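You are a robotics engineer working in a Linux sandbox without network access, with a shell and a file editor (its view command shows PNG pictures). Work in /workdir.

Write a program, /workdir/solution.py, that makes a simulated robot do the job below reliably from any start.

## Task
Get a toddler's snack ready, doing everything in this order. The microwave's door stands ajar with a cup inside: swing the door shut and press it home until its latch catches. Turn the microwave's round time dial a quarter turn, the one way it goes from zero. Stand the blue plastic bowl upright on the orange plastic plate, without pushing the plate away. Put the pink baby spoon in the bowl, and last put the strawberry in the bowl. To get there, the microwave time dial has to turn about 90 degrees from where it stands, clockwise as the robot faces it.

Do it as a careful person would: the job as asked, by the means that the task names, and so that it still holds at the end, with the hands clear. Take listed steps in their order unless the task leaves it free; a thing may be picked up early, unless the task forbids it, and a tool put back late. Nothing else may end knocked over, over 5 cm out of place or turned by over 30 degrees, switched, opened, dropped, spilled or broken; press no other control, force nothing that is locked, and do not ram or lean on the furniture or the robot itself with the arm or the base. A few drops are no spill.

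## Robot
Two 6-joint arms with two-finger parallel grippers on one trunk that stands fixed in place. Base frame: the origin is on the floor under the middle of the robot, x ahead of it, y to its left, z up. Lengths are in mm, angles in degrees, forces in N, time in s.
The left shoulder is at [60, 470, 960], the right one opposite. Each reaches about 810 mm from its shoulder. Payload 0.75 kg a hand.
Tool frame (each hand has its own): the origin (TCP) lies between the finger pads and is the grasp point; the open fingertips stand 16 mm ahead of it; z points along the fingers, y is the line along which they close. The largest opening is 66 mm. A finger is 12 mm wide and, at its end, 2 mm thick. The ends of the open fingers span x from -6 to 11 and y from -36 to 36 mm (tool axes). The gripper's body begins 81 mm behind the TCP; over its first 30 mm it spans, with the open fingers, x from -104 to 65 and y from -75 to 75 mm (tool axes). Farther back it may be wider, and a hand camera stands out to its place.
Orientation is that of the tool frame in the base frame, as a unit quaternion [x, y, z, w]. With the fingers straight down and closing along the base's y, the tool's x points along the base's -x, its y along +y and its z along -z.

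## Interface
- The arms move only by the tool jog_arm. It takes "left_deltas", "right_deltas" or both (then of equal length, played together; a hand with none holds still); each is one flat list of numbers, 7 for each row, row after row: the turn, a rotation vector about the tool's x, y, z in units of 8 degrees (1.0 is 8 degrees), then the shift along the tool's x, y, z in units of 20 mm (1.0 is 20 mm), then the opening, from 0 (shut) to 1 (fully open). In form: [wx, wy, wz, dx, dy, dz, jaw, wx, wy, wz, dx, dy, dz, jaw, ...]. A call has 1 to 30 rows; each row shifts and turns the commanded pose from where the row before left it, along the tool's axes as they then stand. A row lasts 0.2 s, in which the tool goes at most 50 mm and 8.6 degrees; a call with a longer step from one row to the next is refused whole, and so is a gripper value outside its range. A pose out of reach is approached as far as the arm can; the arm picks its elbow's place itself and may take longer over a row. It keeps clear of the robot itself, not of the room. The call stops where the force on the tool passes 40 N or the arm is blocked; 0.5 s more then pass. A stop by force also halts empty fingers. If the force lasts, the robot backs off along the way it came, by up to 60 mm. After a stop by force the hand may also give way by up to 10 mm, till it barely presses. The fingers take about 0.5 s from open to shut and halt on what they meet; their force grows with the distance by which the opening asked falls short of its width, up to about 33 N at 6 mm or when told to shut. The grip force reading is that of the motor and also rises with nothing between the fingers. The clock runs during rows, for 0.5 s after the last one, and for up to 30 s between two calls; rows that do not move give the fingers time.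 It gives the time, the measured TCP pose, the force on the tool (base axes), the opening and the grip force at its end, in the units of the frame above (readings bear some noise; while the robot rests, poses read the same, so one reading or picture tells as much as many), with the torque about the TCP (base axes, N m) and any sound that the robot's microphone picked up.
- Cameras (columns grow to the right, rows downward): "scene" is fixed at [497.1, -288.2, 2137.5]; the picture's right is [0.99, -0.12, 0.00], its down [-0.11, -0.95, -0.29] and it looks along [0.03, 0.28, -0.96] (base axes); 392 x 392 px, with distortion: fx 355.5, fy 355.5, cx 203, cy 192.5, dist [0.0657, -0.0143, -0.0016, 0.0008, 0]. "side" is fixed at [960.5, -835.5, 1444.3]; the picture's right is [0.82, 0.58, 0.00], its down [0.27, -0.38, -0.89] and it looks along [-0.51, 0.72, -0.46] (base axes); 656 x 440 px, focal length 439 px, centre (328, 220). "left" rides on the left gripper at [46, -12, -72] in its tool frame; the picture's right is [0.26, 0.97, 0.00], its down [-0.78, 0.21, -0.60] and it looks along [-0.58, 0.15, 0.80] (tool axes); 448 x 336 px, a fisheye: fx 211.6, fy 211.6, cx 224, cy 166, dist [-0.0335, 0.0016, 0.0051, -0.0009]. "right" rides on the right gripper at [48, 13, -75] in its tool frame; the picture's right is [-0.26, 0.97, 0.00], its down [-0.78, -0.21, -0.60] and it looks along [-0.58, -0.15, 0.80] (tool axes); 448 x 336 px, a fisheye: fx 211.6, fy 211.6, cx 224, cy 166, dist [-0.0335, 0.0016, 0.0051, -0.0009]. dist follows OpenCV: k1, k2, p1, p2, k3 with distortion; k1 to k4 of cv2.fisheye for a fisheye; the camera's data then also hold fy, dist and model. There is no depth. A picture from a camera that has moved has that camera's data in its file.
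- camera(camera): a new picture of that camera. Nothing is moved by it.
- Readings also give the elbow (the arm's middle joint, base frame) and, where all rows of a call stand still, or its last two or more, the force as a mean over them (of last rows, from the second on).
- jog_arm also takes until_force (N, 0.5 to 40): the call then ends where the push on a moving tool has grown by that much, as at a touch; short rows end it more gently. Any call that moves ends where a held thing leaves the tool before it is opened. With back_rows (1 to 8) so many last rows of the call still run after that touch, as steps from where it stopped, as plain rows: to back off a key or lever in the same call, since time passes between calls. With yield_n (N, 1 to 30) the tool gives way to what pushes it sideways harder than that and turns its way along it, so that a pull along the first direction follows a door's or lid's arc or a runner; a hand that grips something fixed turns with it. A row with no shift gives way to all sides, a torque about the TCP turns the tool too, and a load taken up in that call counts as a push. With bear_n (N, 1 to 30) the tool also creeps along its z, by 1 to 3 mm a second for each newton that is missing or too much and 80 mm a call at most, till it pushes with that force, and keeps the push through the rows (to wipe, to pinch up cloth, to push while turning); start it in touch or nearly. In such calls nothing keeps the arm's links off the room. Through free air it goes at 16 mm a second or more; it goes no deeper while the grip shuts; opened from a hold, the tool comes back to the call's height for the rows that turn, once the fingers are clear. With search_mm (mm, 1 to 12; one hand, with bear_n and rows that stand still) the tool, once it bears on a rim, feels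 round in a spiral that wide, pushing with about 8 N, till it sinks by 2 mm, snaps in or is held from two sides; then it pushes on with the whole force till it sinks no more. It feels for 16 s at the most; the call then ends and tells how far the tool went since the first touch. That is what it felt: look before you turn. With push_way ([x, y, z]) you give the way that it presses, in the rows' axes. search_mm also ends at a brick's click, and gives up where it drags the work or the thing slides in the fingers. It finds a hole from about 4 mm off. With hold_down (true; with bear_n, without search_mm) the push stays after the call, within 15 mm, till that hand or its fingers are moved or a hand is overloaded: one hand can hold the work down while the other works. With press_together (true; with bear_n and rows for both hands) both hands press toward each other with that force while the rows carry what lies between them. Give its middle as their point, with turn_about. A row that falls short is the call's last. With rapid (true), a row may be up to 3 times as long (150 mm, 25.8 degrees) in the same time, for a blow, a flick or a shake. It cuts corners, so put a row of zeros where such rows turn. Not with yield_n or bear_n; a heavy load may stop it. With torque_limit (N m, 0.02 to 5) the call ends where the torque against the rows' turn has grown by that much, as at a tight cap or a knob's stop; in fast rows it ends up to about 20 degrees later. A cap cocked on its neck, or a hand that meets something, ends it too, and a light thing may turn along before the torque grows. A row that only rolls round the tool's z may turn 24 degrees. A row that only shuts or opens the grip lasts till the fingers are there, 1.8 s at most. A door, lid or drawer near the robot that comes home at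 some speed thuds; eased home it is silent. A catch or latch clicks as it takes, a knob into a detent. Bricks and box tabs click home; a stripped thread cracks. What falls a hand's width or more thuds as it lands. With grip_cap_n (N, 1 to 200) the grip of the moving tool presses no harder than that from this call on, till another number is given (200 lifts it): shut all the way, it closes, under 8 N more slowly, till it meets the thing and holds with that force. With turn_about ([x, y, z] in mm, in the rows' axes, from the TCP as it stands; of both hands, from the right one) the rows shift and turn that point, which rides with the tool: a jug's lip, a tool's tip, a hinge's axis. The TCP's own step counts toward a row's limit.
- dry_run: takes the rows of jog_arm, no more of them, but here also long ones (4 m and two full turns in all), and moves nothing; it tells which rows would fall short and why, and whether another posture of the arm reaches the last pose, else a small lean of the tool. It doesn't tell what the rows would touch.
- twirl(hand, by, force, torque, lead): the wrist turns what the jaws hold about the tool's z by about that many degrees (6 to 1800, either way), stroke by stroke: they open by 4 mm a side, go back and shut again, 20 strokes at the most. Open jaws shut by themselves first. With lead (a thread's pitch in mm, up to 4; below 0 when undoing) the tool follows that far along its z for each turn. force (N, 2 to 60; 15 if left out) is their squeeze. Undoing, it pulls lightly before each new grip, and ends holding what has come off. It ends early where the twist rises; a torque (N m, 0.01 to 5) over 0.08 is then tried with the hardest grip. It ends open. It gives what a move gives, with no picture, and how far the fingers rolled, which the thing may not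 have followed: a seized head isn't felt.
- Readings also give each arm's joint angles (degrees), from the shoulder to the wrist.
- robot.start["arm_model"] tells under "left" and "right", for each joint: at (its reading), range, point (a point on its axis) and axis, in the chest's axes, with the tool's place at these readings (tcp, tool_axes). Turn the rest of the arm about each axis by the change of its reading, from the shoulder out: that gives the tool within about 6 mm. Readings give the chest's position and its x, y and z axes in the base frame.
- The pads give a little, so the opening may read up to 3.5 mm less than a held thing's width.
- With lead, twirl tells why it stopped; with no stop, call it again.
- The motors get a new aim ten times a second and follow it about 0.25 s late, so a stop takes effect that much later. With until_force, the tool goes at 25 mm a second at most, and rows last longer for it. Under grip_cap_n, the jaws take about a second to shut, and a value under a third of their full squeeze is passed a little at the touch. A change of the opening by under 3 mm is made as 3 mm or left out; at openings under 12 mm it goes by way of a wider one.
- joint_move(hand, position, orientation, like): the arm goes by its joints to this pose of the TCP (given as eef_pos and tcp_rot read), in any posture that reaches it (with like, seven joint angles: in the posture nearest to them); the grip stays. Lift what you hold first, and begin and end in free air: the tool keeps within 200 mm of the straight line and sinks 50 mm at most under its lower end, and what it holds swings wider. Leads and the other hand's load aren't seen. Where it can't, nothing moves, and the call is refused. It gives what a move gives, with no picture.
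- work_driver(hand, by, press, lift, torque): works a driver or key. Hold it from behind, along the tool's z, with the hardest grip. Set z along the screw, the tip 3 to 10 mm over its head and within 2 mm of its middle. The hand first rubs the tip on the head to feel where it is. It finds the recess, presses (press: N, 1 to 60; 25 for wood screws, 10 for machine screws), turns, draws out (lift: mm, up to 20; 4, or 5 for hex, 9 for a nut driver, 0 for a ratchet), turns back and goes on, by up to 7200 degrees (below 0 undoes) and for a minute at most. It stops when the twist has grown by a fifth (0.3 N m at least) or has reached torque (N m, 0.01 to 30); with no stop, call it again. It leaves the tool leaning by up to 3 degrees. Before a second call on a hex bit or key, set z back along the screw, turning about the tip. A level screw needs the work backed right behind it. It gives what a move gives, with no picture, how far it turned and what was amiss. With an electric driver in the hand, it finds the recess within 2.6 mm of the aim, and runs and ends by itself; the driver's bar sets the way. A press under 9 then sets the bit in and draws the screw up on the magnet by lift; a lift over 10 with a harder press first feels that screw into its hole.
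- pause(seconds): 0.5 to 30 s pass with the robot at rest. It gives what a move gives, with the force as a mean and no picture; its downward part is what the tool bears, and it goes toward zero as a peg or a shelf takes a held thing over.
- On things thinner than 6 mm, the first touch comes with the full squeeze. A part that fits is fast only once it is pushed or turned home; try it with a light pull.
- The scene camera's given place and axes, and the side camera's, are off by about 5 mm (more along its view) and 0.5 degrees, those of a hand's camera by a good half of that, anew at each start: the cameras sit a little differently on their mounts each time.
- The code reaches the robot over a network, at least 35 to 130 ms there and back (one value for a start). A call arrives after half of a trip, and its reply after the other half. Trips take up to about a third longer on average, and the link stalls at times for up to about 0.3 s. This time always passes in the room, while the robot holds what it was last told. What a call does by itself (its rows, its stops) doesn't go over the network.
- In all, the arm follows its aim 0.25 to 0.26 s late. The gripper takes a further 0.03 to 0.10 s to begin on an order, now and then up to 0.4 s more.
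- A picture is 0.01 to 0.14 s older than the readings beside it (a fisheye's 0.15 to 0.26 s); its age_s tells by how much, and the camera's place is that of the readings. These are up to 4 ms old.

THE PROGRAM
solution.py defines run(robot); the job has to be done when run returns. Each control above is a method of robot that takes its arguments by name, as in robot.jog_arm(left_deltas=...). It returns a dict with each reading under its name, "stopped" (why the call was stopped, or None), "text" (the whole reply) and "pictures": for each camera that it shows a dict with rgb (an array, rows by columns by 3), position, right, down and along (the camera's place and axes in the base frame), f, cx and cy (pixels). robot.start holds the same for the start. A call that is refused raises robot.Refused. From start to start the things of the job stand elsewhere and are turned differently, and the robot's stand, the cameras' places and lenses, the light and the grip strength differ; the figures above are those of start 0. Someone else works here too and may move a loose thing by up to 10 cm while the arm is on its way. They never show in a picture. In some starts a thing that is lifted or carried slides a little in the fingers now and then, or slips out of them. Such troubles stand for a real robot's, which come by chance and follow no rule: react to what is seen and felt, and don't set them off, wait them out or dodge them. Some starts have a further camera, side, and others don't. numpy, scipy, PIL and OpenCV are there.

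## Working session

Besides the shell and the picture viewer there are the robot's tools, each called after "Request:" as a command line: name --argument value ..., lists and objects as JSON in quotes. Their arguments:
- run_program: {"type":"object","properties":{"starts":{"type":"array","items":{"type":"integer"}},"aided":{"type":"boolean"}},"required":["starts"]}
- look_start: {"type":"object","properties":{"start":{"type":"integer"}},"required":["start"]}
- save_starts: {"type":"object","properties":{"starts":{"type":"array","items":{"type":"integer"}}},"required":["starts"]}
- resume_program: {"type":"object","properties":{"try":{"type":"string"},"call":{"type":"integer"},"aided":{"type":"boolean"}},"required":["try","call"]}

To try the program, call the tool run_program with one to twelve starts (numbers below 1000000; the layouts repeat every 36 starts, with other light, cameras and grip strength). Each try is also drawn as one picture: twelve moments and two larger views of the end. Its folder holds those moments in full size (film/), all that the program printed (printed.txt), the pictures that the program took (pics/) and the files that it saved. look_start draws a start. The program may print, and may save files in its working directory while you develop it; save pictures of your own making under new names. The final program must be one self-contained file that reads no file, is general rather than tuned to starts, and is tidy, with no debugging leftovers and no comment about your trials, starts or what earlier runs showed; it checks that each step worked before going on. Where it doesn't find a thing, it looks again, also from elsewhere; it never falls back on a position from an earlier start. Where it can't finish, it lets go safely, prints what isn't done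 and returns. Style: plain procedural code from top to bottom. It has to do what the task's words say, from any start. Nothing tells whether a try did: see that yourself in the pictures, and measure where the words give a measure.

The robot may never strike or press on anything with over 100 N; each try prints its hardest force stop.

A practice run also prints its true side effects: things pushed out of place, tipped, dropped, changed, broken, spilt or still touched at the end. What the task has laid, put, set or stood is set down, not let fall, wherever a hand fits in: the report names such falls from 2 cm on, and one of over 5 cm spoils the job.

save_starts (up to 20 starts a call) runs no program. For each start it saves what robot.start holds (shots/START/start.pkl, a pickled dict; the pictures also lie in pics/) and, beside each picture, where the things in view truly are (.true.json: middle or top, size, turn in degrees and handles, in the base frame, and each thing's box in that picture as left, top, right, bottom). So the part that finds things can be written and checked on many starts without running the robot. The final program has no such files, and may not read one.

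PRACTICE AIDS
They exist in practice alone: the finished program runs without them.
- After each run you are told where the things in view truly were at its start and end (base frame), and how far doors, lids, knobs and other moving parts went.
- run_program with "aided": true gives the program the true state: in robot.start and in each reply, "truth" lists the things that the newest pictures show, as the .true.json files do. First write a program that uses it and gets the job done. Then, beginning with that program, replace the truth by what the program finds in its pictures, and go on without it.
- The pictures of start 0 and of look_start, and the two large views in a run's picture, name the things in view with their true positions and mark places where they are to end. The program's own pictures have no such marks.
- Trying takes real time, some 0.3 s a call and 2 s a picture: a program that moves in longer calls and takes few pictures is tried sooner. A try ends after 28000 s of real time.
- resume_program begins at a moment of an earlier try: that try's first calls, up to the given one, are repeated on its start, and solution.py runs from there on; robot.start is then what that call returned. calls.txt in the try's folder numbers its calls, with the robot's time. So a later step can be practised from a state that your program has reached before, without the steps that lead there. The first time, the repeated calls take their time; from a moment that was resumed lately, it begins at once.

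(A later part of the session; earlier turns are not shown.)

```bash
cd /workdir; cat src/b_vision.py
```

```text
# ---------------------------------------------------------------- cameras

def project(view, points):
    q = (points - view['at']) @ view['axes']
    k = view['dist']
    if view['fisheye']:
        r = np.hypot(q[..., 0], q[..., 1]) + 1e-9
        t = np.arctan2(r, q[..., 2])
        s = t * (1 + k[0] * t ** 2 + k[1] * t ** 4 + k[2] * t ** 6 + k[3] * t ** 8) / r
        x, y = q[..., 0] * s, q[..., 1] * s
    else:
        a, b = q[..., 0] / q[..., 2], q[..., 1] / q[..., 2]
        r = a * a + b * b
        s = 1 + k[0] * r + k[1] * r * r + k[4] * r ** 3
        x, y = a * s + 2 * k[2] * a * b + k[3] * (r + 2 * a * a), b * s + k[2] * (r + 2 * b * b) + 2 * k[3] * a * b
    return np.stack([x, y], -1) * view['K'].diagonal()[:2] + view['K'][:2, 2]


def rays(view, pixels):
    """The directions of pixels, in the camera's axes."""
    undo = cv2.fisheye.undistortPoints if view['fisheye'] else cv2.undistortPoints
    xy = undo(np.array(pixels, float).reshape(-1, 1, 2), view['K'], view['dist']).reshape(-1, 2)
    return unit(np.c_[xy, np.ones(len(xy))])


def sample(view, points, image):
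    return map_coordinates(image, np.moveaxis(project(view, points), -1, 0)[::-1], order=1, mode='nearest')


def turned(view, E):
    """The view as it is if the hand truly stands turned by E, about its fingertips, from its reading."""
    return dict(view, at=view['pivot'] + E @ (view['at'] - view['pivot']), axes=E @ view['axes'])


def as_view(picture):
    """A picture with its camera's data, and with the colour cast taken out."""
    rgb = picture['rgb'].astype(np.float32) + 1
    grey = rgb[(rgb.min(2) > .7 * rgb.max(2)) & (rgb.min(2) > 25) & (rgb.max(2) < 235)]
    at = np.array(picture['position'], float)
    view = {'rgb': rgb / np.median(grey / grey.mean(1)[:, None], axis=0), 'shade': np.log(rgb.mean(2) + 14),
            'at': at, 'pivot': at, 'axes': np.array([picture[k] for k in ('right', 'down', 'along')], float).T,
            'K': np.array([[picture['f'], 0, picture['cx']], [0, picture.get('fy', picture['f']), picture['cy']], [0, 0, 1.]]),
            'dist': np.array(picture.get('dist', np.zeros(5)), float), 'fisheye': picture.get('model') == 'fisheye'}
    y, x = np.indices(rgb.shape[:2])
    view['hidden'] = np.uint8(view['fisheye'] & (np.hypot(x - picture['cx'], y - picture['cy']) > 1.03 * picture['f']))
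    view['hidden'][[0, -1]] = view['hidden'][:, [0, -1]] = 1
    return view


def find_mount(hand, view):
    """The camera's true place and its axes in the tool frame, from where it sees the outline of the open fingers."""
    p, R = pose(hand)
    view = dict(view, at=R.T @ (view['at'] - p) + TIP, axes=R.T @ view['axes'])
    corners = np.array([[13.3, 47.3, -9], [9.5, 32.6, 16], [-1.1, 32.6, 16], [-15.1, 36.3, -24]])
    points, normals = [], []
    for side in (1, -1):
        for a, b in zip(corners[:-1], corners[1:]):
            points.append(np.linspace(a, b, 14)[1:-1] * [1, side, 1])
            normals.append(unit(np.gradient(project(view, points[-1]), axis=0))[:, ::-1] * [-side, side])
    points, normals = np.vstack(points), np.vstack(normals)
    grey = gaussian_filter(np.sqrt(view['rgb'].mean(2) + 5), 1)

    def darkness(shift):
        pixels = project(view, points - shift[..., None, :])
        a, b = [map_coordinates(grey, np.moveaxis(pixels + k * normals, -1, 0)[::-1], order=1) for k in (1, -1)]
        return (b - a).mean(-1)

    shifts = np.mgrid[-13.5:14:1.5, -13.5:14:1.5, -15:15.1:1.5].reshape(3, -1).T
    simplex = shifts[darkness(shifts).argmin()] + np.eye(4, 3)
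    best = minimize(darkness, simplex[3], method='Nelder-Mead', options={'initial_simplex': simplex, 'xatol': .05})
    return view['at'] + best.x, view['axes']


def snap(camera):
    """A new picture; that of a hand's camera has the fingers marked as hidden."""
    reply = state['robot'].camera(camera=camera)
    view = as_view(reply['pictures'][camera])
    if camera not in HANDS:
        view['at'] += state['shift']
    else:
        p, R = pose(camera)
        at, axes = state['mount'][camera]
        view.update(at=p + R @ (at - TIP), axes=R @ axes, pivot=p)
        finger = np.array([[18, 70, -45], [18, 33, -40], [9.5, 0, 16], [-1.1, 0, 16], [-29, 7, -64], [-29, 70, -64]])
        outline = np.linspace(finger[:-1], finger[1:], 8, axis=1).reshape(-1, 3) + [0, width(camera) / 2, 0]
        for side in (1, -1):
            pixels = project(view, p + (outline * [1, side, 1] - TIP) @ R.T)
            cv2.fillPoly(view['hidden'], [pixels.round().astype(np.int32)], 1)
    return view


# ---------------------------------------------------------------- seeing the microwave

# The microwave's front, from the foot of its dial: x into it, y to the left, z up.
KEYS = np.array([[0, y, z] for z in (87, 57) for y in (30, 0, -30)] + [[0, 25.5, -63], [0, -25.5, -63]])
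KEY_RADII = [8.3] * 6 + [10] * 2
DISPLAY = np.array([2., 0, 131])
HINGE = np.array([4., 431, 0])
DIAL_HEIGHT, COUNTER_DEPTH = 118, 240      # how far the counter's top and its front edge lie from the dial


def key_maps(view, dial, size):
    """For each key, how much the picture looks like its ring at shifts of up to size mm from where it belongs."""
    y, z = np.meshgrid(np.arange(70., -71, -1), np.arange(125., -101, -1))
    pixels = project(view, np.stack([0 * y, y, z], -1) + dial).astype(np.float32)
    panel = cv2.remap(view['shade'].astype(np.float32), pixels[..., 0], pixels[..., 1], cv2.INTER_CUBIC,
                      borderMode=cv2.BORDER_REPLICATE)
    match = {}
    for radius in set(KEY_RADII):
        off = np.hypot(*np.mgrid[-15:16, -15:16]) - radius
        ring = np.exp(-off ** 2 / 2) - .5 * np.exp(-(off - 2.3) ** 2 / 2) - .5 * np.exp(-(off + 2.3) ** 2 / 2)
        match[radius] = cv2.filter2D(panel, -1, ring - ring.mean())
    return np.array([cv2.getRectSubPix(match[r], (2 * size + 1,) * 2, (70 - k[1], 125 - k[2])) for r, k in zip(KEY_RADII, KEYS)])


def best_shift(m):
    i, j = np.array(np.unravel_index(m[1:-1, 1:-1].argmax(), np.array(m.shape) - 2)) + 1
    y, z = [np.clip(.5 * (a - c) / min(a - 2 * b + c, -1e-6), -1, 1) for a, b, c in (m[i, j - 1:j + 2], m[i - 1:i + 2, j])]
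    return np.array([0, len(m) // 2 - j - y, len(m) // 2 - i - z])


def find_panel(view):
    """The dial's foot and the hand's error of turn, from the lit display and the keys under it; or None."""
    red, green, blue = cv2.split(cv2.GaussianBlur(view['rgb'], (3, 3), .6))
    cyan = (np.minimum(green, blue) - red) * (green > .65 * blue) * (blue > .85 * green)
    lit = (cyan > 14) & (cyan > .1 * green) & (cyan > .4 * cv2.dilate(cyan, np.ones((15, 15))))
    boxes = cv2.connectedComponentsWithStats(cv2.morphologyEx(lit.astype(np.uint8), cv2.MORPH_CLOSE, np.ones((7, 7))))[2][1:]
    best, x = 0, None
    for box in sorted(boxes, key=lambda b: -cyan[b[1]:b[1] + b[3], b[0]:b[0] + b[2]].max() * min(b[4], 100))[:3]:
        ray = view['axes'] @ rays(view, box[:2] + (box[2:4] - 1) / 2)[0]
        if box[4] < 25 or ray[0] < .4:
            continue
        for distance in 110 * 1.03 ** np.arange(62):
            display = view['at'] + ray * distance / ray[0]
            ends = project(view, display + np.array([[0, 33, 0], [0, -33, 0]]))
            if not .55 < box[2] / np.linalg.norm(ends[0] - ends[1]) < 1.6:
                continue
            for roll in (-6, -3, 0, 3, 6):
                dial = view['pivot'] + rot(roll, 0, 0) @ (display - view['pivot']) - DISPLAY
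                maps = key_maps(turned(view, rot(roll, 0, 0)), dial, 8).transpose(1, 2, 0)
                match = np.sqrt(np.clip(cv2.dilate(maps, np.ones((3, 3))), 0, 15)).mean(2)
                if match.max() > best:
                    best, x = match.max(), np.r_[dial + best_shift(match), roll, 0, 0]
    if x is None:
        return None
    for size in (6, 4, 3):
        guess = turned(view, rot(x[3:]))
        maps = key_maps(guess, x[:3], size)
        strength = maps.max((1, 2))
        rims = x[:3] + KEYS[:, None] + [[0, 9, 0], [0, -9, 0], [0, 0, 9], [0, 0, -9]]
        good = (strength > .4 * np.sort(strength)[-4]) & ~sample(guess, rims, view['hidden']).any(1)
        if good.sum() < 4:
            return None
        seen = project(guess, x[:3] + KEYS + [best_shift(m) for m in maps])[good]
        fitted = least_squares(lambda x: np.r_[(project(turned(view, rot(x[3:])), x[:3] + KEYS[good]) - seen).ravel() / .3,
                                               x[3:] / 3], x, loss='soft_l1')
        x = fitted.x
    agree = np.hypot(*fitted.fun[:-3].reshape(-1, 2).T) < 2.7
    return (x[:3], rot(x[3:])) if agree.sum() >= 6 and KEYS[good][agree][:, 2].min() < 0 else None


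def door_angle(view, dial):
    """How far the door stands open, from where its bright handle is seen; it counts as open if that isn't found."""
    z = np.arange(-70., 25, 3)
    handle = np.c_[-44.5 * (1 - ((z - 34) / 150) ** 2), 0 * z - 346, z]
    angles, match = np.arange(-2, 8, .1), []
    for angle in angles:
        middle = dial + HINGE + handle @ rot(0, 0, -angle).T
        across = unit(np.cross(middle - view['at'], UP))
        at = {k: sample(view, middle + k * across, view['shade']) for k in (-14, -12, -7, 0, 7, 12, 14)}
        edges = np.minimum(at[7] - at[12], .5) + np.minimum(at[-7] - at[-12], .5)
        match.append(np.mean(edges + .5 * (at[0] - np.maximum(at[14], at[-14]))))
    return angles[np.argmax(match)] if max(match) > .5 else angles[-1]


def dial_angle(view, dial):
    """How far the dial is turned, from the white pointer on its bar."""
    along, across = np.meshgrid(np.linspace(9, 15, 5), [0, -1, 1, -3.5, 3.5])
    pointer = np.stack([0 * along - 21, across, along], -1)
    angles = np.arange(-20, 250)
    at = np.array([sample(view, dial + pointer @ rot(a, 0, 0).T, view['shade']).mean(1) for a in angles]).T
    return angles[np.argmax(at[0] - np.maximum(at[3], at[4]) + .5 * (at[1] + at[2] - at[3] - at[4]))]


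# ---------------------------------------------------------------- seeing the things

def rings(*levels, x=0, squash=1):
    a = np.radians(np.arange(0, 360, 7.5))
    return np.vstack([np.c_[x + r * np.cos(a), squash * r * np.sin(a), z + 0 * a] for r, z in levels])


# The convex parts of each thing, from the middle of its foot; the spoon's head points along x.
SHAPE = {'plate': [rings((90, 21.5), (90, 17), (55, 0))],
         'bowl': [rings((60, 45.5), (57.5, 36), (49.5, 17), (26, 0))],
         'spoon': [rings((22.3, 8), (14, 0), x=47.7, squash=.63),
                   np.array([[x, side * y, z] for x, y in ((-70, 6.5), (-26, 6.3), (26, 4.4)) for side in (1, -1) for z in (0, 3.2)])],
         'strawberry': [rings((11.7, 0), (15, 3.7), (14, 14), (9.2, 24), (2.6, 31.5))]}
# Hue, how far glare draws it back as the saturation falls, its tolerance, and the least saturation.
COLOUR = {'plate': (31, 5, 9, .15), 'bowl': (217, -5, 20, .25), 'spoon': (338, 2.5, 20, .13), 'strawberry': (6, 0, 14, .45)}
COVERED_BY = {'plate': ('bowl', 'spoon'), 'bowl': ('spoon', 'strawberry'), 'spoon': ('strawberry',), 'strawberry': ()}


def coloured(view, name):
    """The pixels that have a thing's colour."""
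    hue, saturation, value = cv2.split(cv2.cvtColor(cv2.GaussianBlur(view['rgb'], (3, 3), .6), cv2.COLOR_RGB2HSV))
    middle, drift, tolerance, least = COLOUR[name]
    off = (hue + drift / (saturation + .01) - middle + 180) % 360 - 180
    own = saturation * ((abs(off) < tolerance) & (saturation * value > 14))
    return ((own > least) & (own > .5 * cv2.dilate(own, np.ones((5, 5))))).astype(np.uint8)


def beyond(corners, directions):
    """By how many radians each of these directions lies outside the convex outline of those of the corners."""
    w = unit(corners.mean(0))
    u = unit(np.cross(w, [0, 1, 0]))
    flat = corners @ np.c_[u, np.cross(w, u)] / np.maximum(corners @ w, .05)[:, None]
    hull = corners[cv2.convexHull(1000 * flat.astype(np.float32), returnPoints=False)[:, 0]]
    return (directions @ unit(np.cross(np.roll(hull, -1, 0), hull)).T).max(1)


def outside(view, parts, c, Q, directions):
    """By how many pixels these rays pass outside the outline of convex parts that stand at c with the axes Q."""
    return view['K'][0, 0] * np.min([beyond(unit((part @ Q.T + c - view['at']) @ view['axes']), directions) for part in parts], axis=0)


def fit_outline(view, name, edge, c, Q, loose, about):
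    """Shifts a thing, turns it about a point and tilts the camera, within about loose, till its outline lies on the edge's rays."""
    def moved(x):
        return about + rot(0, 0, x[3]) @ (c - about) + x[:3], rot(0, 0, x[3]) @ Q

    def gap(x):
        return outside(turned(view, rot(x[4], x[5], 0)), SHAPE[name], *moved(x), edge) + .4

    x = np.zeros(6)
    for scale in (20, 12, 8, 5, 3, 2, 1.5, 1, 1, 1):
        e = gap(x)
        J = np.array([gap(x + .05 * k) - e for k in np.eye(6)]).T / .05
        weight = min(1, PTS / len(e)) * max(scale / 2, 1) ** 2 / (scale ** 2 + e * e)
        doubt = np.linalg.inv(J.T * weight @ J + np.diag(loose ** -2.))
        step = doubt @ (J.T @ (weight * e) + x / loose ** 2)
        x -= step / max(1, abs(step).max() / 15)
    return *moved(x), rot(x[4], x[5], 0), np.sqrt(doubt[0, 0] + doubt[1, 1])


def overlap(view, name, c, Q, mask, blob, hidden):
    """The share that a thing's outline and the pixels of its colour have in common; glare counts for little."""
    pixels = project(view, np.vstack(SHAPE[name]) @ Q.T + c)
    low, high = np.clip([pixels.min(0) - 2, pixels.max(0) + 3], 0, mask.shape[::-1]).astype(int)
    step = 1 + max(high - low) // 120
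    grid = np.mgrid[low[0]:high[0]:step, low[1]:high[1]:step].reshape(2, -1).T
    grid = grid[hidden[grid[:, 1], grid[:, 0]] == 0]
    if len(grid) < 12:
        return 0
    x, y = grid[outside(view, SHAPE[name], c, Q, rays(view, grid)) < 0].T
    glare = (view['rgb'][y, x].mean(1) > 215) > mask[y, x]
    return mask[y, x].sum() / max(len(x) - .75 * glare.sum() + (blob > hidden).sum() / step ** 2 - blob[y, x].sum(), 1)


def blobs(view, name):
    """The pixels of a thing's colour, those where it can't be seen, and its larger patches, each with its edge's rays."""
    near = np.ones((9, 9) if view['fisheye'] else (3, 3))
    covered = np.zeros_like(view['hidden'])
    for other in COVERED_BY[name]:
        covered |= cv2.morphologyEx(coloured(view, other), cv2.MORPH_OPEN, np.ones((3, 3) if view['fisheye'] else (2, 2)))
    hidden = view['hidden'] | covered
    smooth = np.log(cv2.GaussianBlur(view['rgb'], (5, 5), 1) + 25)
    sharp = cv2.morphologyEx(smooth, cv2.MORPH_GRADIENT, np.ones((3, 3))).max(2) > SH
    mask = cv2.morphologyEx(coloured(view, name) & ~view['hidden'], cv2.MORPH_CLOSE, near[:5, :5])
    labels = cv2.connectedComponents(cv2.dilate(mask | covered * (name == 'bowl'), near[:7, :7]))[1] * mask
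    sizes = np.bincount(labels.ravel())[1:]
    patches = []
    for label in np.argsort(-sizes)[:min(6, (sizes > 20).sum())] + 1:
        blob = (labels == label).astype(np.uint8)
        pixels = np.vstack(cv2.findContours(blob, cv2.RETR_EXTERNAL, cv2.CHAIN_APPROX_NONE)[0])[:, 0]
        edge = rays(view, pixels)
        real = (sharp > cv2.dilate(hidden, near))[pixels[:, 1], pixels[:, 0]]
        convex = real & (beyond(edge, edge) * view['K'][0, 0] > -2 - np.sqrt(blob.sum()) / 30)
        for kept in (real, convex) if name != 'spoon' and convex.sum() < .95 * real.sum() else (real,):
            if kept.sum() >= 10:
                patches.append((blob, edge[kept][::1 + kept.sum() // 250]))
    return mask, hidden, patches


def locate(view, name, level, expected=None, held=False):
    """A thing's place and axes and the hand's error of turn, or None. It stands at about that level, unless it is held."""
    mask, hidden, patches = blobs(view, name)
    size = np.ptp(np.vstack(SHAPE[name]), axis=0)
    spin = 45 if name == 'spoon' else .01
    loose = np.array([200, 200, 8, spin, 3, 3] if view['fisheye'] else [200, 200, 2, spin, .01, .01])
    gripped = np.array([3, 3, 3, spin / 3, 5, 5])
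    pieces = [patch for patch in patches if expected is not None and outside(view, SHAPE[name], *expected, patch[1]).min() < 8]
    if name == 'spoon' and len(pieces) > 1:
        patches.append((sum(blob for blob, edge in pieces), np.vstack([edge for blob, edge in pieces])))
    best, found = .5, None
    for blob, edge in patches:
        directions = rays(view, np.argwhere(blob)[::1 + int(blob.sum()) // 500, ::-1]) @ view['axes'].T
        ground = view['at'] + directions * (level + .6 * size[2] - view['at'][2]) / np.minimum(directions[:, 2:], -.02)
        middle = np.median(ground, axis=0)
        way = np.linalg.svd(ground - middle, full_matrices=False)[2][0]
        low, high = np.percentile((ground - middle) @ way, [1, 99])
        guesses = []
        if expected is not None and outside(view, SHAPE[name], *expected, directions @ view['axes']).min() < 0:
            guesses.append((*expected, gripped if held else np.minimum(loose, [LXY, LXY, LZ, 15, 3, 3]), .03))
        near = min(np.linalg.norm(middle - s) for s in SHOULDER.values()) < 950
        if near and not held and .4 < (high - low) / size[0] < 6:
            middle = (middle + way * (low + high) / 2 * (name == 'spoon')) * [1, 1, 0] + level * UP
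            guesses += [(middle, rot(0, 0, heading(way) + turn), loose, 0) for turn in ((0, 180) if name == 'spoon' else (0,))]
        for c, Q, freedom, bonus in guesses:
            c, Q, E, doubt = fit_outline(view, name, edge, c, Q, freedom, view['pivot'] if held else c)
            score = overlap(turned(view, E), name, c, Q, mask, blob, hidden) + bonus
            if DEBUG: print('     ', int(blob.sum()), len(edge), c.round(), rotvec(E).round(1), round(doubt, 1), round(score, 2), bonus)
            if score > best and doubt < 20 and (held or abs(c[2] - level) < 30 and np.linalg.norm(rotvec(E)) < 11):
                best, found = score, (c, Q, E)
    return found
import os
DEBUG = False
SH, PTS, LZ, LXY, LEAST = [float(x) for x in os.environ.get('P', '.12 20 8 15 .15').split()]
COLOUR['plate'] = (31, 5, 9, LEAST)
```

```bash
cd /workdir; cat src/c_microwave.py; cat src/z_dev.py
```

```text
# ---------------------------------------------------------------- the microwave

def find_microwave():
    """Looks along the counter for the microwave's panel, then measures it from nearer."""
    for y, z in ((150, 1135), (300, 1135), (0, 1135), (80, 1090), (220, 1180), (-80, 1100)):
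        move('left', [365, y, z], leaning(72, 0))
        found = find_panel(snap('left'))
        if found:
            reach('left', found[0] + [-280, 10, 70], leaning(72, 0), within=8)
            state['dial'] = (find_panel(snap('left')) or found)[0]
            state['counter'] = state['dial'][2] - DIAL_HEIGHT
            return True
    return False


def dial_axes():
    """Tool axes that face the dial as squarely as the arm's reach allows."""
    for toward in range(0, -26, -2):
        R = leaning(80, toward)
        if np.linalg.norm(wrist('left', state['dial'] - [13, 0, 0], R)) < 562:
            break
    return R


def view_panel():
    """Measures the panel from close by. Gives that picture and the hand's error of turn, or None."""
    R = dial_axes()
    for offset in ([0, 0, -12], [-25, 0, -20], [-10, 15, 0], [-50, -15, -10]):
        reach('left', state['dial'] - 95 * R[:, 2] + offset, R, within=3)
        if width('left') < OPEN - 3:
            set_jaw('left', OPEN, rows=1)
        view = snap('left')
        found = find_panel(view)
        if found and np.linalg.norm(found[0] - state['dial']) < 40:
            state['dial'] = found[0]
            return turned(view, found[1]), found[1]
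    return None


def on_door(angle):
    """The pose of shut fingertips on the door's face, near its handle, with the door open by that angle."""
    return state['dial'] + HINGE + rot(0, 0, -angle) @ [-4, -290, 75], leaning(64, -min(.6 * angle, 30))


def press_door(firmly):
    """Pushes on the door till it clicks or the force stops the hand; firmly, it then adds short, growing pushes."""
    state['clicked'] = False
    home, R = on_door(0)
    while not state['clicked'] and pose('left')[0][0] < home[0] + 15:
        if not move('left', [pose('left')[0][0] + 3, home[1], home[2]], R, step=1.6):
            break
    stalled = pose('left')[0]
    for length in (3, 4, 5, 6, 7, 8, 9.5, 11, 12.5) if firmly else ():
        if state['clicked'] or pose('left')[0][0] > stalled[0] + 7:
            break
        p, R = state['command']['left']
        jog('left', [(p + [length, 0, 0], R, 0)] * 2)
        force = re.search(r'at (\d+) N', state['reading']['stopped'] or '')
        if force and int(force[1]) > 68:
            break


def shut_door():
    """Swings the door to and presses it home, more firmly if the latch hasn't caught."""
    move('left', state['dial'] + [-290, 180, 85], leaning(64, -20), 0)
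    angles = (48, 36, 24, 14, 8)
    for attempt in range(4):
        move('left', *on_door(angles[0]), 0)
        for angle in angles[1:]:
            move('left', *on_door(angle), step=8)
        move('left', *on_door(4.5), step=4)
        press_door(firmly=attempt > 0)
        move('left', on_door(0)[0] - [50, 0, 0], step=10)
        move('left', state['dial'] + [-130, 100, 60], leaning(70, -5))
        seen = view_panel()
        angle = door_angle(seen[0], state['dial']) if seen else 8
        if angle < 1.3 or state['clicked'] and angle < 2:
            return True
        move('left', state['dial'] + [-130, 100, 60], leaning(70, -5), 0)
        angles = (14, 8)
    return False


def turn_dial():
    """Pinches the dial's bar and turns it clockwise till its pointer is seen a quarter turn from zero."""
    for attempt in range(5):
        seen = view_panel()
        if not seen:
            return False
        angle = dial_angle(seen[0], state['dial'])
        if abs(angle - 90) < 7 or attempt == 4:
            return abs(angle - 90) < 15
        square = seen[1].T @ dial_axes()
        R = square @ rot(0, 0, angle)
        bar = state['dial'] - [13.5, 0, 0]
        reach('left', bar - 40 * R[:, 2], R, 26)
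        reach('left', bar - 18 * R[:, 2], R, step=8, within=1)
        creep('left', bar, R, step=3, feel=6)
        set_jaw('left', 0, grip_cap_n=12)
        if 5 < width('left') < 22:
            move('left', bar, square @ rot(0, 0, 90), turn=4)
        set_jaw('left', 30)
        creep('left', bar - 25 * R[:, 2], step=4)
        move('left', bar - 60 * R[:, 2])


# ================= development hooks
import pickle as _pk, time as _tm, traceback as _tb, sys as _sys
np.set_printoptions(precision=1, suppress=True, linewidth=220)
_D = dict(calls=0, views=[], truth={}, all=[])
def _log(*a):
    with open('log.txt', 'a') as f: f.write(' '.join(str(x) for x in a) + '\n')
_N = {'plastic bowl': 'bowl', 'plastic plate': 'plate', 'baby spoon': 'spoon', 'strawberry': 'strawberry', 'microwave door': 'door', 'microwave time dial': 'dial'}
def _tr(name):
    t = _D['truth'].get(name)
    return '' if not t else f"T{name}={t['now']}" if 'now' in t else f"T{name}={t['centre']} yaw {t['yaw']} tilt {t.get('tilt')} z{t.get('foot_top_z')}"
class _R:
    def __init__(s, r): s.r = r; s.start = r.start
    def __getattr__(s, k):
        def f(**kw):
            r = getattr(s.r, k)(**kw); _D['calls'] += 1
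            _D['all'].append((k, kw, {a: b for a, b in r.items() if a not in ('pictures', 'truth')}))
            for t in r.get('truth', []):
                if t['name'] in _N and 'centre' in t: _D['truth'][_N[t['name']]] = t
            h = [l for l in r['text'].split('\n') if l.startswith('heard')]
            if h or r.get('stopped'): _log('   !!', _D['calls'], k, h, (r.get('stopped') or '')[:170])
            return r
        return f
def _wrap(name, before=None, after=None):
    g = globals(); f = g[name]
    def w(*a, **k):
        if before: before(*a, **k)
        t = _tm.process_time(); r = f(*a, **k); _D['dt'] = round(_tm.process_time() - t, 1)
        if after: after(r, *a, **k)
        return r
    g[name] = w
def _mv(r, hand, p, R=None, *a, **k):
    q, Q = pose(hand); s = state['reading']
    _log('      .', _D['calls'], _sys._getframe(2).f_code.co_name, hand[0], q, 'err', q - np.array(p), 'F', s[hand + '_contact_force'], 'w', s[hand + '_width'], 'J', [round(x) for x in s[hand + '_joint angles']], 'd', round(np.linalg.norm(wrist(hand, q, Q))), 'b', state['bias'][hand])
_wrap('move', after=_mv)
_wrap('set_jaw', after=lambda r, h, o, **k: _log('   jaw', _D['calls'], o, 'w', width(h), 'grip', state['reading'][h + '_grip_force']))
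def _loc(r, view, name, level, expected=None, held=False):
    _D['views'].append((dict(view, rgb=view['rgb'].astype(np.float16), shade=None), name, level, expected, held, _D['truth'].get(name), r, _D['calls']))
    _log('   locate', _D['calls'], name, 'hand' if view['fisheye'] else 'fixed', 'held' * held, r and (r[0], round(float(heading(r[1][:, 0]))), rotvec(r[2])), _tr(name), _D['dt'])
_wrap('locate', after=_loc)
_wrap('find_panel', after=lambda r, v: _log('   panel', _D['calls'], r and (r[0], rotvec(r[1])), _D['dt']))
_wrap('door_angle', after=lambda r, *a: _log('   door', round(r, 1), _tr('door')))
_wrap('dial_angle', after=lambda r, *a: _log('   dial', r, _tr('dial')))
_wrap('press_door', after=lambda r, firmly: _log('   pressed', firmly, state['clicked'], pose('left')[0] - on_door(0)[0], _tr('door')))
def _ax(R): return f'tilt {np.degrees(np.arccos(-R[2, 2])):.0f} toward {heading(R[:, 2]):.0f}'
_wrap('plan_pick', after=lambda r, n: _log('  plan_pick', n, r and (r[0], r[1][0], _ax(r[1][1]), r[2][0], _ax(r[2][1]), round(np.linalg.norm(wrist(r[0], *r[2])))), _D['dt']))
_wrap('plan_put', after=lambda r, h, n, hold: _log('  plan_put', n, r and (r[0][0], _ax(r[0][1]), 'thing', r[1][0] - place[GOAL[n]][0] * r[2], rotvec(r[1][1] @ rot(0, 0, -heading(r[1][1][:, 0]))), 'goal' if r[2] else 'relay', round(np.linalg.norm(wrist(h, *r[0]))))))
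_wrap('seen_hold', after=lambda r, v, h, n, hold: n != 'strawberry' and _log('   hold', n, width(h), r[0], rotvec(r[1] @ hold[1].T), 'same' * (r is hold)))
_wrap('let_go', before=lambda h, n: _log('   before release', _D['calls'], _tr(n), _tr(GOAL[n])), after=lambda r, h, n: _log('   after release', _D['calls'], _tr(n), _tr(GOAL[n])))
_wrap('area_in_bowl', after=lambda r, v, n: _log('   area', n, round(r)))
_wrap('count_served', after=lambda r, n: _log('# served', r, 'off', round(off_centre()), 'shift', state['shift'], 'counter', round(state['counter']), 'call', _D['calls'], 't', state['reading']['time_s']))
for _n in ('shut_door', 'turn_dial', 'pick'):
    _wrap(_n, after=lambda r, *a, _n=_n: _log('#', _n, [x for x in a if isinstance(x, str)], bool(r), 'call', _D['calls'], 't', state['reading']['time_s']))
_run = run
def run(robot):
    try: _run(_R(robot))
    except Exception:
        _log(_tb.format_exc()); raise
    finally:
        _pk.dump(_D['views'], open('views.pkl', 'wb'))
        _pk.dump([('start', {}, {a: b for a, b in robot.start.items() if a not in ('pictures', 'truth')})] + _D['all'], open('calls.pkl', 'wb'))
```

```bash
cd /workdir; cat src/d_things.py
```

```text
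# ---------------------------------------------------------------- planning a pick and a place

GOAL = {'bowl': 'plate', 'spoon': 'bowl', 'strawberry': 'bowl'}
JAW = {'bowl': 30, 'spoon': 32, 'strawberry': 52}           # the opening to come at a thing with
RELEASE = {'bowl': 26, 'spoon': 24, 'strawberry': 39}       # the opening to let go of it with
GRIP = {'bowl': 200, 'spoon': 200, 'strawberry': 3.5}
HELD_WIDTH = {'bowl': (.8, 14), 'spoon': (3, 24), 'strawberry': (18, 38)}
FLOOR = {'plate': 7, 'bowl': 5}                             # the height of the inside bottom
WALL = 22                                                   # the lean of the bowl's wall under its rim
TURNS = np.arange(0, 360, 15)
DEAD_END = 1000                                             # the cost of a spot from which there is no way on
# The heights of the round things' tops at distances from their middles, with some room round their sides.
PROFILE = {'plate': ([50, 84, 96, 98], [7, 22, 22, -99]), 'bowl': ([21, 43, 52, 66, 68], [5, 19, 46, 46, -99]),
           'strawberry': ([22, 24], [33, -99])}


def holds(name):
    """The ways to hold a thing: their costs, and the fingertips' place and the tool's axes in the thing's frame."""
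    ways = []
    if name == 'bowl':
        wall = leaning(WALL, 0)
        for slant in (0, 15, 30, 42):
            for side in (90, -90):
                G = wall @ rot(0, 0, side) @ rot(0, -slant, 0)
                ways.append((slant / 25, [-58.5, 0, 46] + 10 * wall[:, 2] + 10 / np.cos(np.radians(slant)) * G[:, 2], G))
    if name == 'spoon':
        for along in (-50, -20, 8):
            for toward in (0, 180):
                for tilt in (0, 15, 30, 40, 48):
                    ways.append(((tilt / 40) ** 2 + (8 - along) / 150, [along, 0, 5.3 * np.sin(np.radians(tilt))], leaning(tilt, toward)))
    if name == 'strawberry':
        for tilt in (15, 25, 35, 45, 52):
            ways.append((abs(tilt - 30) / 30, [6 * np.sin(np.radians(tilt)), 0, 5 + tilt / 14], leaning(tilt, 0)))
    return [np.array(column, float) for column in zip(*ways)]


def leeway(name):
    """Turns of the tool from a hold, with their costs, that the thing follows as the fingers shut on it."""
    if name == 'bowl':
        return [(tilt / 8, rot(0, -tilt, 0)) for tilt in (0, 7, 14)]
    if name == 'spoon':
        return [((skew / 9) ** 2, rot(0, 0, skew)) for skew in (0, 12, -12, 24, -24, 36, -36)]
    return [(0, np.eye(3))]


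def goal_poses(name):
    """The poses in which a thing may be let go on its goal: cost, place and axes."""
    poses = []
    for turn in TURNS:
        T = rot(0, 0, turn)
        if name == 'bowl':
            for tilt in (0, 7, 14):
                Q = T @ rot(0, -tilt, 0)
                poses += [((tilt / 9) ** 2 + (off / 9) ** 2, T @ [-26 - off, 0, 0] + Q @ [26, 0, 0], Q) for off in (0, 7, 14)]
        if name == 'spoon':
            for slope in (24, 18, 12, 6):
                Q = T @ rot(0, slope, 0)
                over_rim = 70 - (101 - slope / 2) / np.cos(np.radians(slope))
                poses.append((((24 - slope) / 12) ** 2, T @ [-59, 0, 45] - Q @ [over_rim, 0, 0], Q))
        if name == 'strawberry':
            for tilt in (-12, 0, 12):
                Q = T @ rot(0, -tilt, 0)
                poses += [(abs(tilt) / 12 + (z / 10) ** 2, T @ [x, y, z], Q)
                          for x in (-16, -8, 0, 8, 16) for y in (-12, 0, 12) for z in range(6, 31, 4)]
    cost, c, Q = [np.array(column, float) for column in zip(*poses)]
    c += place[GOAL[name]][0] + FLOOR[GOAL[name]] * UP
    if name == 'strawberry':
        cost += np.maximum(surface(c, 'strawberry') - c[:, 2], 0)
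    return cost, c, Q


def counter_poses(name):
    """Poses in which a thing may be set down on the way, on the strip of counter before the microwave's front."""
    edge = state['dial'][0] - COUNTER_DEPTH
    spots = [(edge + x, y, state['counter']) for x in (45, 60, 80, 110) for y in range(-400, 200, 20)]
    c, Q = np.repeat(spots, len(TURNS), axis=0), np.array([rot(0, 0, turn) for turn in TURNS] * len(spots))
    outline = np.vstack(SHAPE[name])[::5]
    outline = np.vstack([outline, outline + 8 * unit(outline * [1, 1, 0]), [[0, 0, 0]]])
    there = c[:, None] + outline @ Q.transpose(0, 2, 1)
    blocked = (surface(there, name) > there[..., 2] + 3).any(1)
    return (np.maximum(edge + 20 - there[..., 0].min(1), 0) / 30) ** 2 + np.where(blocked, np.inf, 0), c, Q


def surface(points, without):
    """The height of what lies under points: counter, microwave, and all things but one."""
    by_microwave = (points[..., 0] > state['dial'][0] - 45) & (points[..., 1] > state['dial'][1] - 65)
    top = state['counter'] + 400 * by_microwave
    for name, (c, Q) in place.items():
        offset = points - c
        if name == 'spoon' != without:
            x, y = np.moveaxis(offset @ rot(0, 0, heading(Q[:, 0]))[:, :2], -1, 0)
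            over = (abs(x) < 74) & (abs(y) < np.where(x > 26, 17, 10))
            top = np.maximum(top, over * (c[2] + x * Q[2, 0] + np.where(x > 26, 7, 4)))
        elif name != without:
            top = np.maximum(top, c[2] + np.interp(np.hypot(offset[..., 0], offset[..., 1]), *PROFILE[name]))
    return top


def gripper(opening):
    """Points on the fingers and on the body, from the fingertips, in the tool's axes."""
    edges = [[(9.5, 1, 16), (13, 14, -9), (18, 37, -45)], [(-1, 1, 16), (-15, 4, -24), (-29, 30, -64)], [(9.5, 1, 16), (13, 2, -9), (18, 2, -45)]]
    finger = np.vstack([np.linspace(a, b, 4, endpoint=False) for e in edges for a, b in zip(e, e[1:])] + [(18, 37, -45)]) + [0, opening / 2, 0]
    body = [(x, y, -81) for x, y in ((65, 0), (65, 25), (45, 50), (25, 75), (-40, 75), (-104, 40))]
    half = np.vstack([finger, body])
    return np.vstack([half, half * [1, -1, 1]]) - TIP


def pose_cost(hand, name, p, R, opening):
    """How ill each of these tool poses suits the arm: its reach, its joints' ranges, and room for the gripper."""
    shape = p.shape[:-1]
    p, R = p.reshape(-1, 3), R.reshape(-1, 3, 3)
    w = wrist(hand, p, R)
    length = np.linalg.norm(w, axis=1)
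    rise, bend = arm_angles(hand, p, R)
    forearm = Rotation.from_euler('ZY', np.c_[heading(w), bend - rise], degrees=True)
    roll, pitch, spin = (forearm.inv() * Rotation.from_matrix(R @ rot(0, -90, 0))).as_euler('XYX', degrees=True).T
    cost = (np.maximum(length - 535, 0) / 18) ** 2 + (np.maximum(length - 572, 0) / 2) ** 2 + (roll / 60) ** 2 + (spin / 160) ** 4
    cost[(length > STRETCH + 12) | (rise < 13) | (pitch < 10) | (pitch > 118) | (abs(roll) > 140) | (abs(spin) > 165)] = np.inf
    possible = np.isfinite(cost)
    points = gripper(opening)
    there = p[possible, None] + points @ R[possible].transpose(0, 2, 1)
    lacking = (surface(there, name) - there[..., 2] - .08 * points[:, 2]).max(1, initial=0)
    cost[possible] += np.where(lacking > 9, np.inf, (np.maximum(lacking - 2, 0) / 2) ** 2)
    return cost.reshape(shape)


def hold_costs(hand, name, hold, poses, opening, turn=np.eye(3)):
    """For each hold and each pose of the thing: the cost, the fingertips' place and the tool's axes."""
    cost, c, Q = poses
    p = c + np.einsum('nij,hj->hni', Q, hold[0])
    R = Q @ turn @ hold[1][:, None]
    return cost + pose_cost(hand, name, p, R, opening), p, R


def end_poses(name):
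    """The poses in which a carry may end, and how many of them are on the goal.

    Those on the counter come last, each with the cost of the best way on from there in one or two more carries."""
    (effort, *hold), goal, (own, c, Q) = holds(name), goal_poses(name), counter_poses(name)
    direct = np.array([hold_costs(hand, name, hold, goal, RELEASE[name])[0].min(1) for hand in HANDS])
    there = np.array([hold_costs(hand, name, hold, (own, c, Q), JAW[name])[0] for hand in HANDS])
    rest = direct
    for _ in range(2):
        onward = 5 + (there + (effort + rest)[..., None]).min((0, 1))
        if name != 'spoon':
            onward = np.repeat(onward.reshape(-1, len(TURNS)).min(1), len(TURNS))
        rest = np.minimum(direct, (there + onward).min(2))
    return [np.concatenate(pair) for pair in zip(goal, (own + np.minimum(onward, DEAD_END), c, Q))], len(goal[0])


def habit(hand, R):
    """Costs that favour the axes which the tool has now, and shun those with which this hand has failed."""
    def near(axes, degrees):
        return (R * axes).sum((-2, -1)) > 1 + 2 * np.cos(np.radians(degrees))

    return sum(2 * near(axes, 20) for tried, axes in state['failed'] if tried == hand) - 1.5 * near(pose(hand)[1], 10)


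def plan_pick(name):
    """The best hand, hold and tool pose to take a thing with, or None."""
    c, Q = place[name]
    Q = np.array([Q] if name == 'spoon' else [rot(0, 0, turn) for turn in TURNS])
    (effort, *hold), ends = holds(name), end_poses(name)[0]
    best, plan = DEAD_END, None
    for hand in HANDS:
        rest = effort + hold_costs(hand, name, hold, ends, RELEASE[name])[0].min(1)
        for extra, turn in leeway(name):
            cost, p, R = hold_costs(hand, name, hold, (extra, c, Q), JAW[name], turn)
            cost += rest[:, None] + habit(hand, R)
            h, n = np.unravel_index(cost.argmin(), cost.shape)
            if cost[h, n] < best:
                best, plan = cost[h, n], (hand, (hold[0][h], hold[1][h]), (p[h, n], R[h, n]))
    return plan


def plan_put(hand, name, hold):
    """The best tool pose to let go of a held thing in, the thing's pose then, and whether that is its goal; or None."""
    ends, goals = end_poses(name)
    cost, p, R = [column[0] for column in hold_costs(hand, name, (hold[0][None], hold[1][None]), ends, RELEASE[name])]
    n = np.argmin(cost + habit(hand, R))
    return ((p[n], R[n]), (ends[1][n], ends[2][n]), n < goals) if np.isfinite(cost[n]) else None


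def agreement(before, after):
    """How well two tool poses agree, from 0 to 3."""
    gap = np.linalg.norm(after[0] - before[0]) + np.linalg.norm(rotvec(after[1] @ before[1].T))
    return sum(gap < limit for limit in (55, 28, 13))


# ---------------------------------------------------------------- finding the things

def off_centre():
    return np.hypot(*(place['bowl'][0] - place['plate'][0])[:2])


def level_of(name):
    on_plate = name == 'bowl' and 'bowl' in place and 'plate' in place and off_centre() < 60
    return state['counter'] + FLOOR['plate'] * on_plate


def note(name, c, Q):
    """Notes a thing's place; a spoon that lies in the bowl goes with it."""
    if name == 'bowl' and 'spoon' in place and place['spoon'][1][2, 0] < -.3:
        place['spoon'] = place['spoon'][0] + c - place['bowl'][0], place['spoon'][1]
    place[name] = c, Q


def measure(view, name):
    """Notes where a picture shows a thing, and tells whether it does.

    Where a hand sees it only a little off, the error lies in the arm's readings, so all places are shifted alike."""
    found = locate(view, name, level_of(name), place.get(name))
    if not found:
        return False
    if view['fisheye'] and name in place:
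        shift = found[0] - [*place[name][0][:2], level_of(name)]
        shift *= (abs(shift[2]) < 22) * np.where(UP, 1, np.hypot(*shift[:2]) < 35)
        place.update({other: (c + shift, Q) for other, (c, Q) in place.items()})
        state['counter'] += shift[2]
        state['shift'] += shift
    note(name, *found[:2])
    return True


def search(names):
    """Looks for things with the fixed cameras, then over the counter with each hand. Gives those that aren't found."""
    lookouts = [('right', 5), ('right', 35), ('left', -30), ('left', -50), ('right', -20)]
    for camera, toward in [(camera, None) for camera in state['fixed cameras']] + lookouts:
        for hand in HANDS:
            park(hand)
        if not names:
            break
        if camera in HANDS:
            travel(camera, SHOULDER[camera] + rot(0, 0, toward) @ [410, 0, 170], leaning(20, toward), OPEN)
        view = snap(camera)
        names = [name for name in names if not measure(view, name)]
    return names


def area_in_bowl(view, name):
    """How many square millimetres of a thing show within the bowl's rim."""
    c = place['bowl'][0]
    pixels = np.argwhere(coloured(view, name))[:, ::-1]
    if len(pixels) == 0:
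        return 0
    count = (outside(view, [rings((56, 45.5))], c, np.eye(3), rays(view, pixels)) < 0).sum()
    return count * (np.linalg.norm(c - view['at']) / view['K'][0, 0]) ** 2


def count_served(so_far):
    """How many of bowl, spoon and strawberry are seen on their goals. What was there before needs less proof."""
    if off_centre() > (36 if so_far else 26):
        return 0
    views = [snap(camera) for camera in state['fixed cameras']]
    for served, name, area in ((1, 'spoon', 400), (2, 'strawberry', 200)):
        if max(area_in_bowl(view, name) for view in views) < (area / 3 if so_far > served else area):
            return served
    return 3


# ---------------------------------------------------------------- picking and placing

def is_held(hand, name):
    return HELD_WIDTH[name][0] < width(hand) < HELD_WIDTH[name][1]


def seen_hold(view, hand, name, hold):
    """The hold as the hand's picture shows it, since things settle and slide in the fingers."""
    p, R = pose(hand)
    Q = R @ hold[1].T
    found = name != 'strawberry' and locate(view, name, p[2], (p - Q @ hold[0], Q), held=True)
    if not found:
        return hold
    c, Q, E = found
    tips, axes = Q.T @ (p - c), Q.T @ E @ R
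    if name == 'spoon':
        return (tips, axes) if abs(tips[0]) < 75 and np.hypot(*tips[1:]) < 14 else hold
    square = rot(0, 0, heading(hold[0]) - heading(tips))
    return (square @ tips, square @ axes) if 42 < np.hypot(*tips[:2]) < 66 and 15 < tips[2] < 50 else hold


def let_go(hand, name):
    """Opens the fingers slowly and draws them back along their length."""
    set_jaw(hand, RELEASE[name], rows=4)
    p, R = pose(hand)
    creep(hand, p - 24 * R[:, 2] + 6 * UP)
    move(hand, p - 50 * R[:, 2] + 25 * UP, R, step=15)


def approach(name):
    """Brings open fingers near a thing in three stages, looking and planning anew at each. Gives the last plan, or None."""
    stage, plan = 0, plan_pick(name)
    for _ in range(12):
        if not plan or stage == 3:
            return plan
        hand, hold, (p, R) = plan
        if stage == 0:
            park(HANDS[hand == 'left'])
            travel(hand, p - 75 * R[:, 2] + 50 * UP, R, OPEN)
        else:
            back, above = (52, 24) if stage == 1 else (38, 8)
            reach(hand, p - back * R[:, 2] + above * UP, R, step=15, within=3)
        if not measure(snap(hand), name) and stage < 2:
            state['failed'].append((hand, R))
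            return None
        plan = plan_pick(name)
        stage = min(stage + 1, agreement((p, R), plan[2])) if plan and plan[0] == hand else 0
    return None


def pick(name):
    """Grips a thing and lifts it a little. Gives the hand and its hold, or None."""
    plan = approach(name)
    if not plan:
        return None
    hand, hold, (p, R) = plan
    reach(hand, p - 30 * R[:, 2] + 3 * UP, R, JAW[name], step=10)
    creep(hand, p + 5 * UP * (name == 'spoon'), R)
    if name == 'spoon':
        touch_down(hand, 25)
    set_jaw(hand, 0, grip_cap_n=GRIP[name])
    if is_held(hand, name):
        reach(hand, pose(hand)[0] + 25 * UP, step=8, within=8)
    if is_held(hand, name):
        return hand, hold
    state['failed'].append((hand, R))
    let_go(hand, name)
    return None


def carry(hand, name, hold, p, R):
    """Takes a held thing to a pose, or above it, as low as what lies on the way allows. Tells whether it is still held."""
    points = np.vstack([(np.vstack(SHAPE[name]) - hold[0]) @ hold[1], gripper(width(hand))])
    path = [blended(blend) for blend in np.linspace(lean_and_spin(hand, *pose(hand)), lean_and_spin(hand, p, R), 13)]
    there = np.array([q + points @ Q.T for q, Q in path])
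    lift = np.clip((surface(there, name) + 20 - there[..., 2]).max(1), 0, 90)
    far = agreement(pose(hand), (p, R)) == 0
    for i in (0, 3, 6, 9, 12) if far else (0, 12):
        by = lift[max(i - 3, 0):i + 4].max() if far else lift.max()
        if (i or by > 5) and not move(hand, path[i][0] + by * UP, path[i][1], step=20, turn=5):
            break
    else:
        reach(hand, p + lift[-1] * UP, R, step=12, within=4)
    return is_held(hand, name)


def put(hand, name, hold):
    """Carries a held thing to its goal, or to a spot from which that can be reached, and sets it down there."""
    stage, plan = 0, plan_put(hand, name, hold)
    if not plan:
        touch_down(hand, 50)
        let_go(hand, name)
        return
    for _ in range(6):
        (p, R), thing, on_goal = plan
        back = on_goal * {'bowl': (40, 25), 'spoon': (60, 40), 'strawberry': (65, 45)}[name][stage]
        if not carry(hand, name, hold, p - back * R[:, 2] + back / 3 * UP, R):
            return
        view = snap(hand)
        hold = seen_hold(view, hand, name, hold)
        if on_goal and not measure(view, GOAL[name]):
            carry(hand, name, hold, p - 120 * R[:, 2], R)
            any(measure(snap(camera), GOAL[name]) for camera in [hand] + state['fixed cameras'])
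        plan = plan_put(hand, name, hold) or plan
        stage = min(stage + 2 - on_goal, agreement((p, R), plan[0]))
        if stage >= 2:
            break

    (p, R), (c, Q), on_goal = plan
    if not carry(hand, name, hold, p + 12 * UP, R):
        return
    by_touch = name == 'bowl' or not on_goal
    creep(hand, p + 4 * UP * by_touch, R)
    if by_touch:
        touch_down(hand, 20)
    let_go(hand, name)
    T = rot(0, 0, heading(Q[:, 0]))
    if name == 'spoon' and on_goal:
        note(name, place['bowl'][0] + T @ [-30, 0, 33], T @ rot(0, 28, 0))
    else:
        note(name, c, T)


def serve():
    """Takes bowl, spoon and strawberry to their goals in turn, checking all after each carry. Gives how many are there."""
    names, served = list(GOAL), 0
    for carries_left in range(15, -1, -1):
        if search(['plate', 'bowl']):
            break
        before, served = served, count_served(served)
        if served == 3 or not carries_left:
            break
        if served != before:
            state['failed'] = []
        if names[served] in search(names[max(served, 1):]):
            break
        held = pick(names[served])
        if held:
            put(held[0], names[served], held[1])
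    return served


# ---------------------------------------------------------------- the job

STEPS = ('shut the microwave door', 'turn the time dial', 'stand the bowl on the plate', 'put the spoon in the bowl',
         'put the strawberry in the bowl')


def run(robot):
    place.clear()
    state.update(robot=robot, reading=robot.start, clicked=False, counter=0, shift=np.zeros(3), failed=[],
                 mount={}, jaw={}, bias={}, command={})
    state['fixed cameras'] = [camera for camera in ('scene', 'side') if camera in robot.start['pictures']]
    for hand in HANDS:
        reset_command(hand)
        state['jaw'][hand] = OPEN
        state['mount'][hand] = find_mount(hand, as_view(robot.start['pictures'][hand]))
    park('right')

    if not (find_microwave() and shut_door()):
        done = 0
    elif not turn_dial():
        done = 1
    else:
        done = 2 + serve()

    for hand in HANDS:
        park(hand)
    print('Not done: ' + '; '.join(STEPS[done:]) + '.' if STEPS[done:] else 'The snack is ready.')
```

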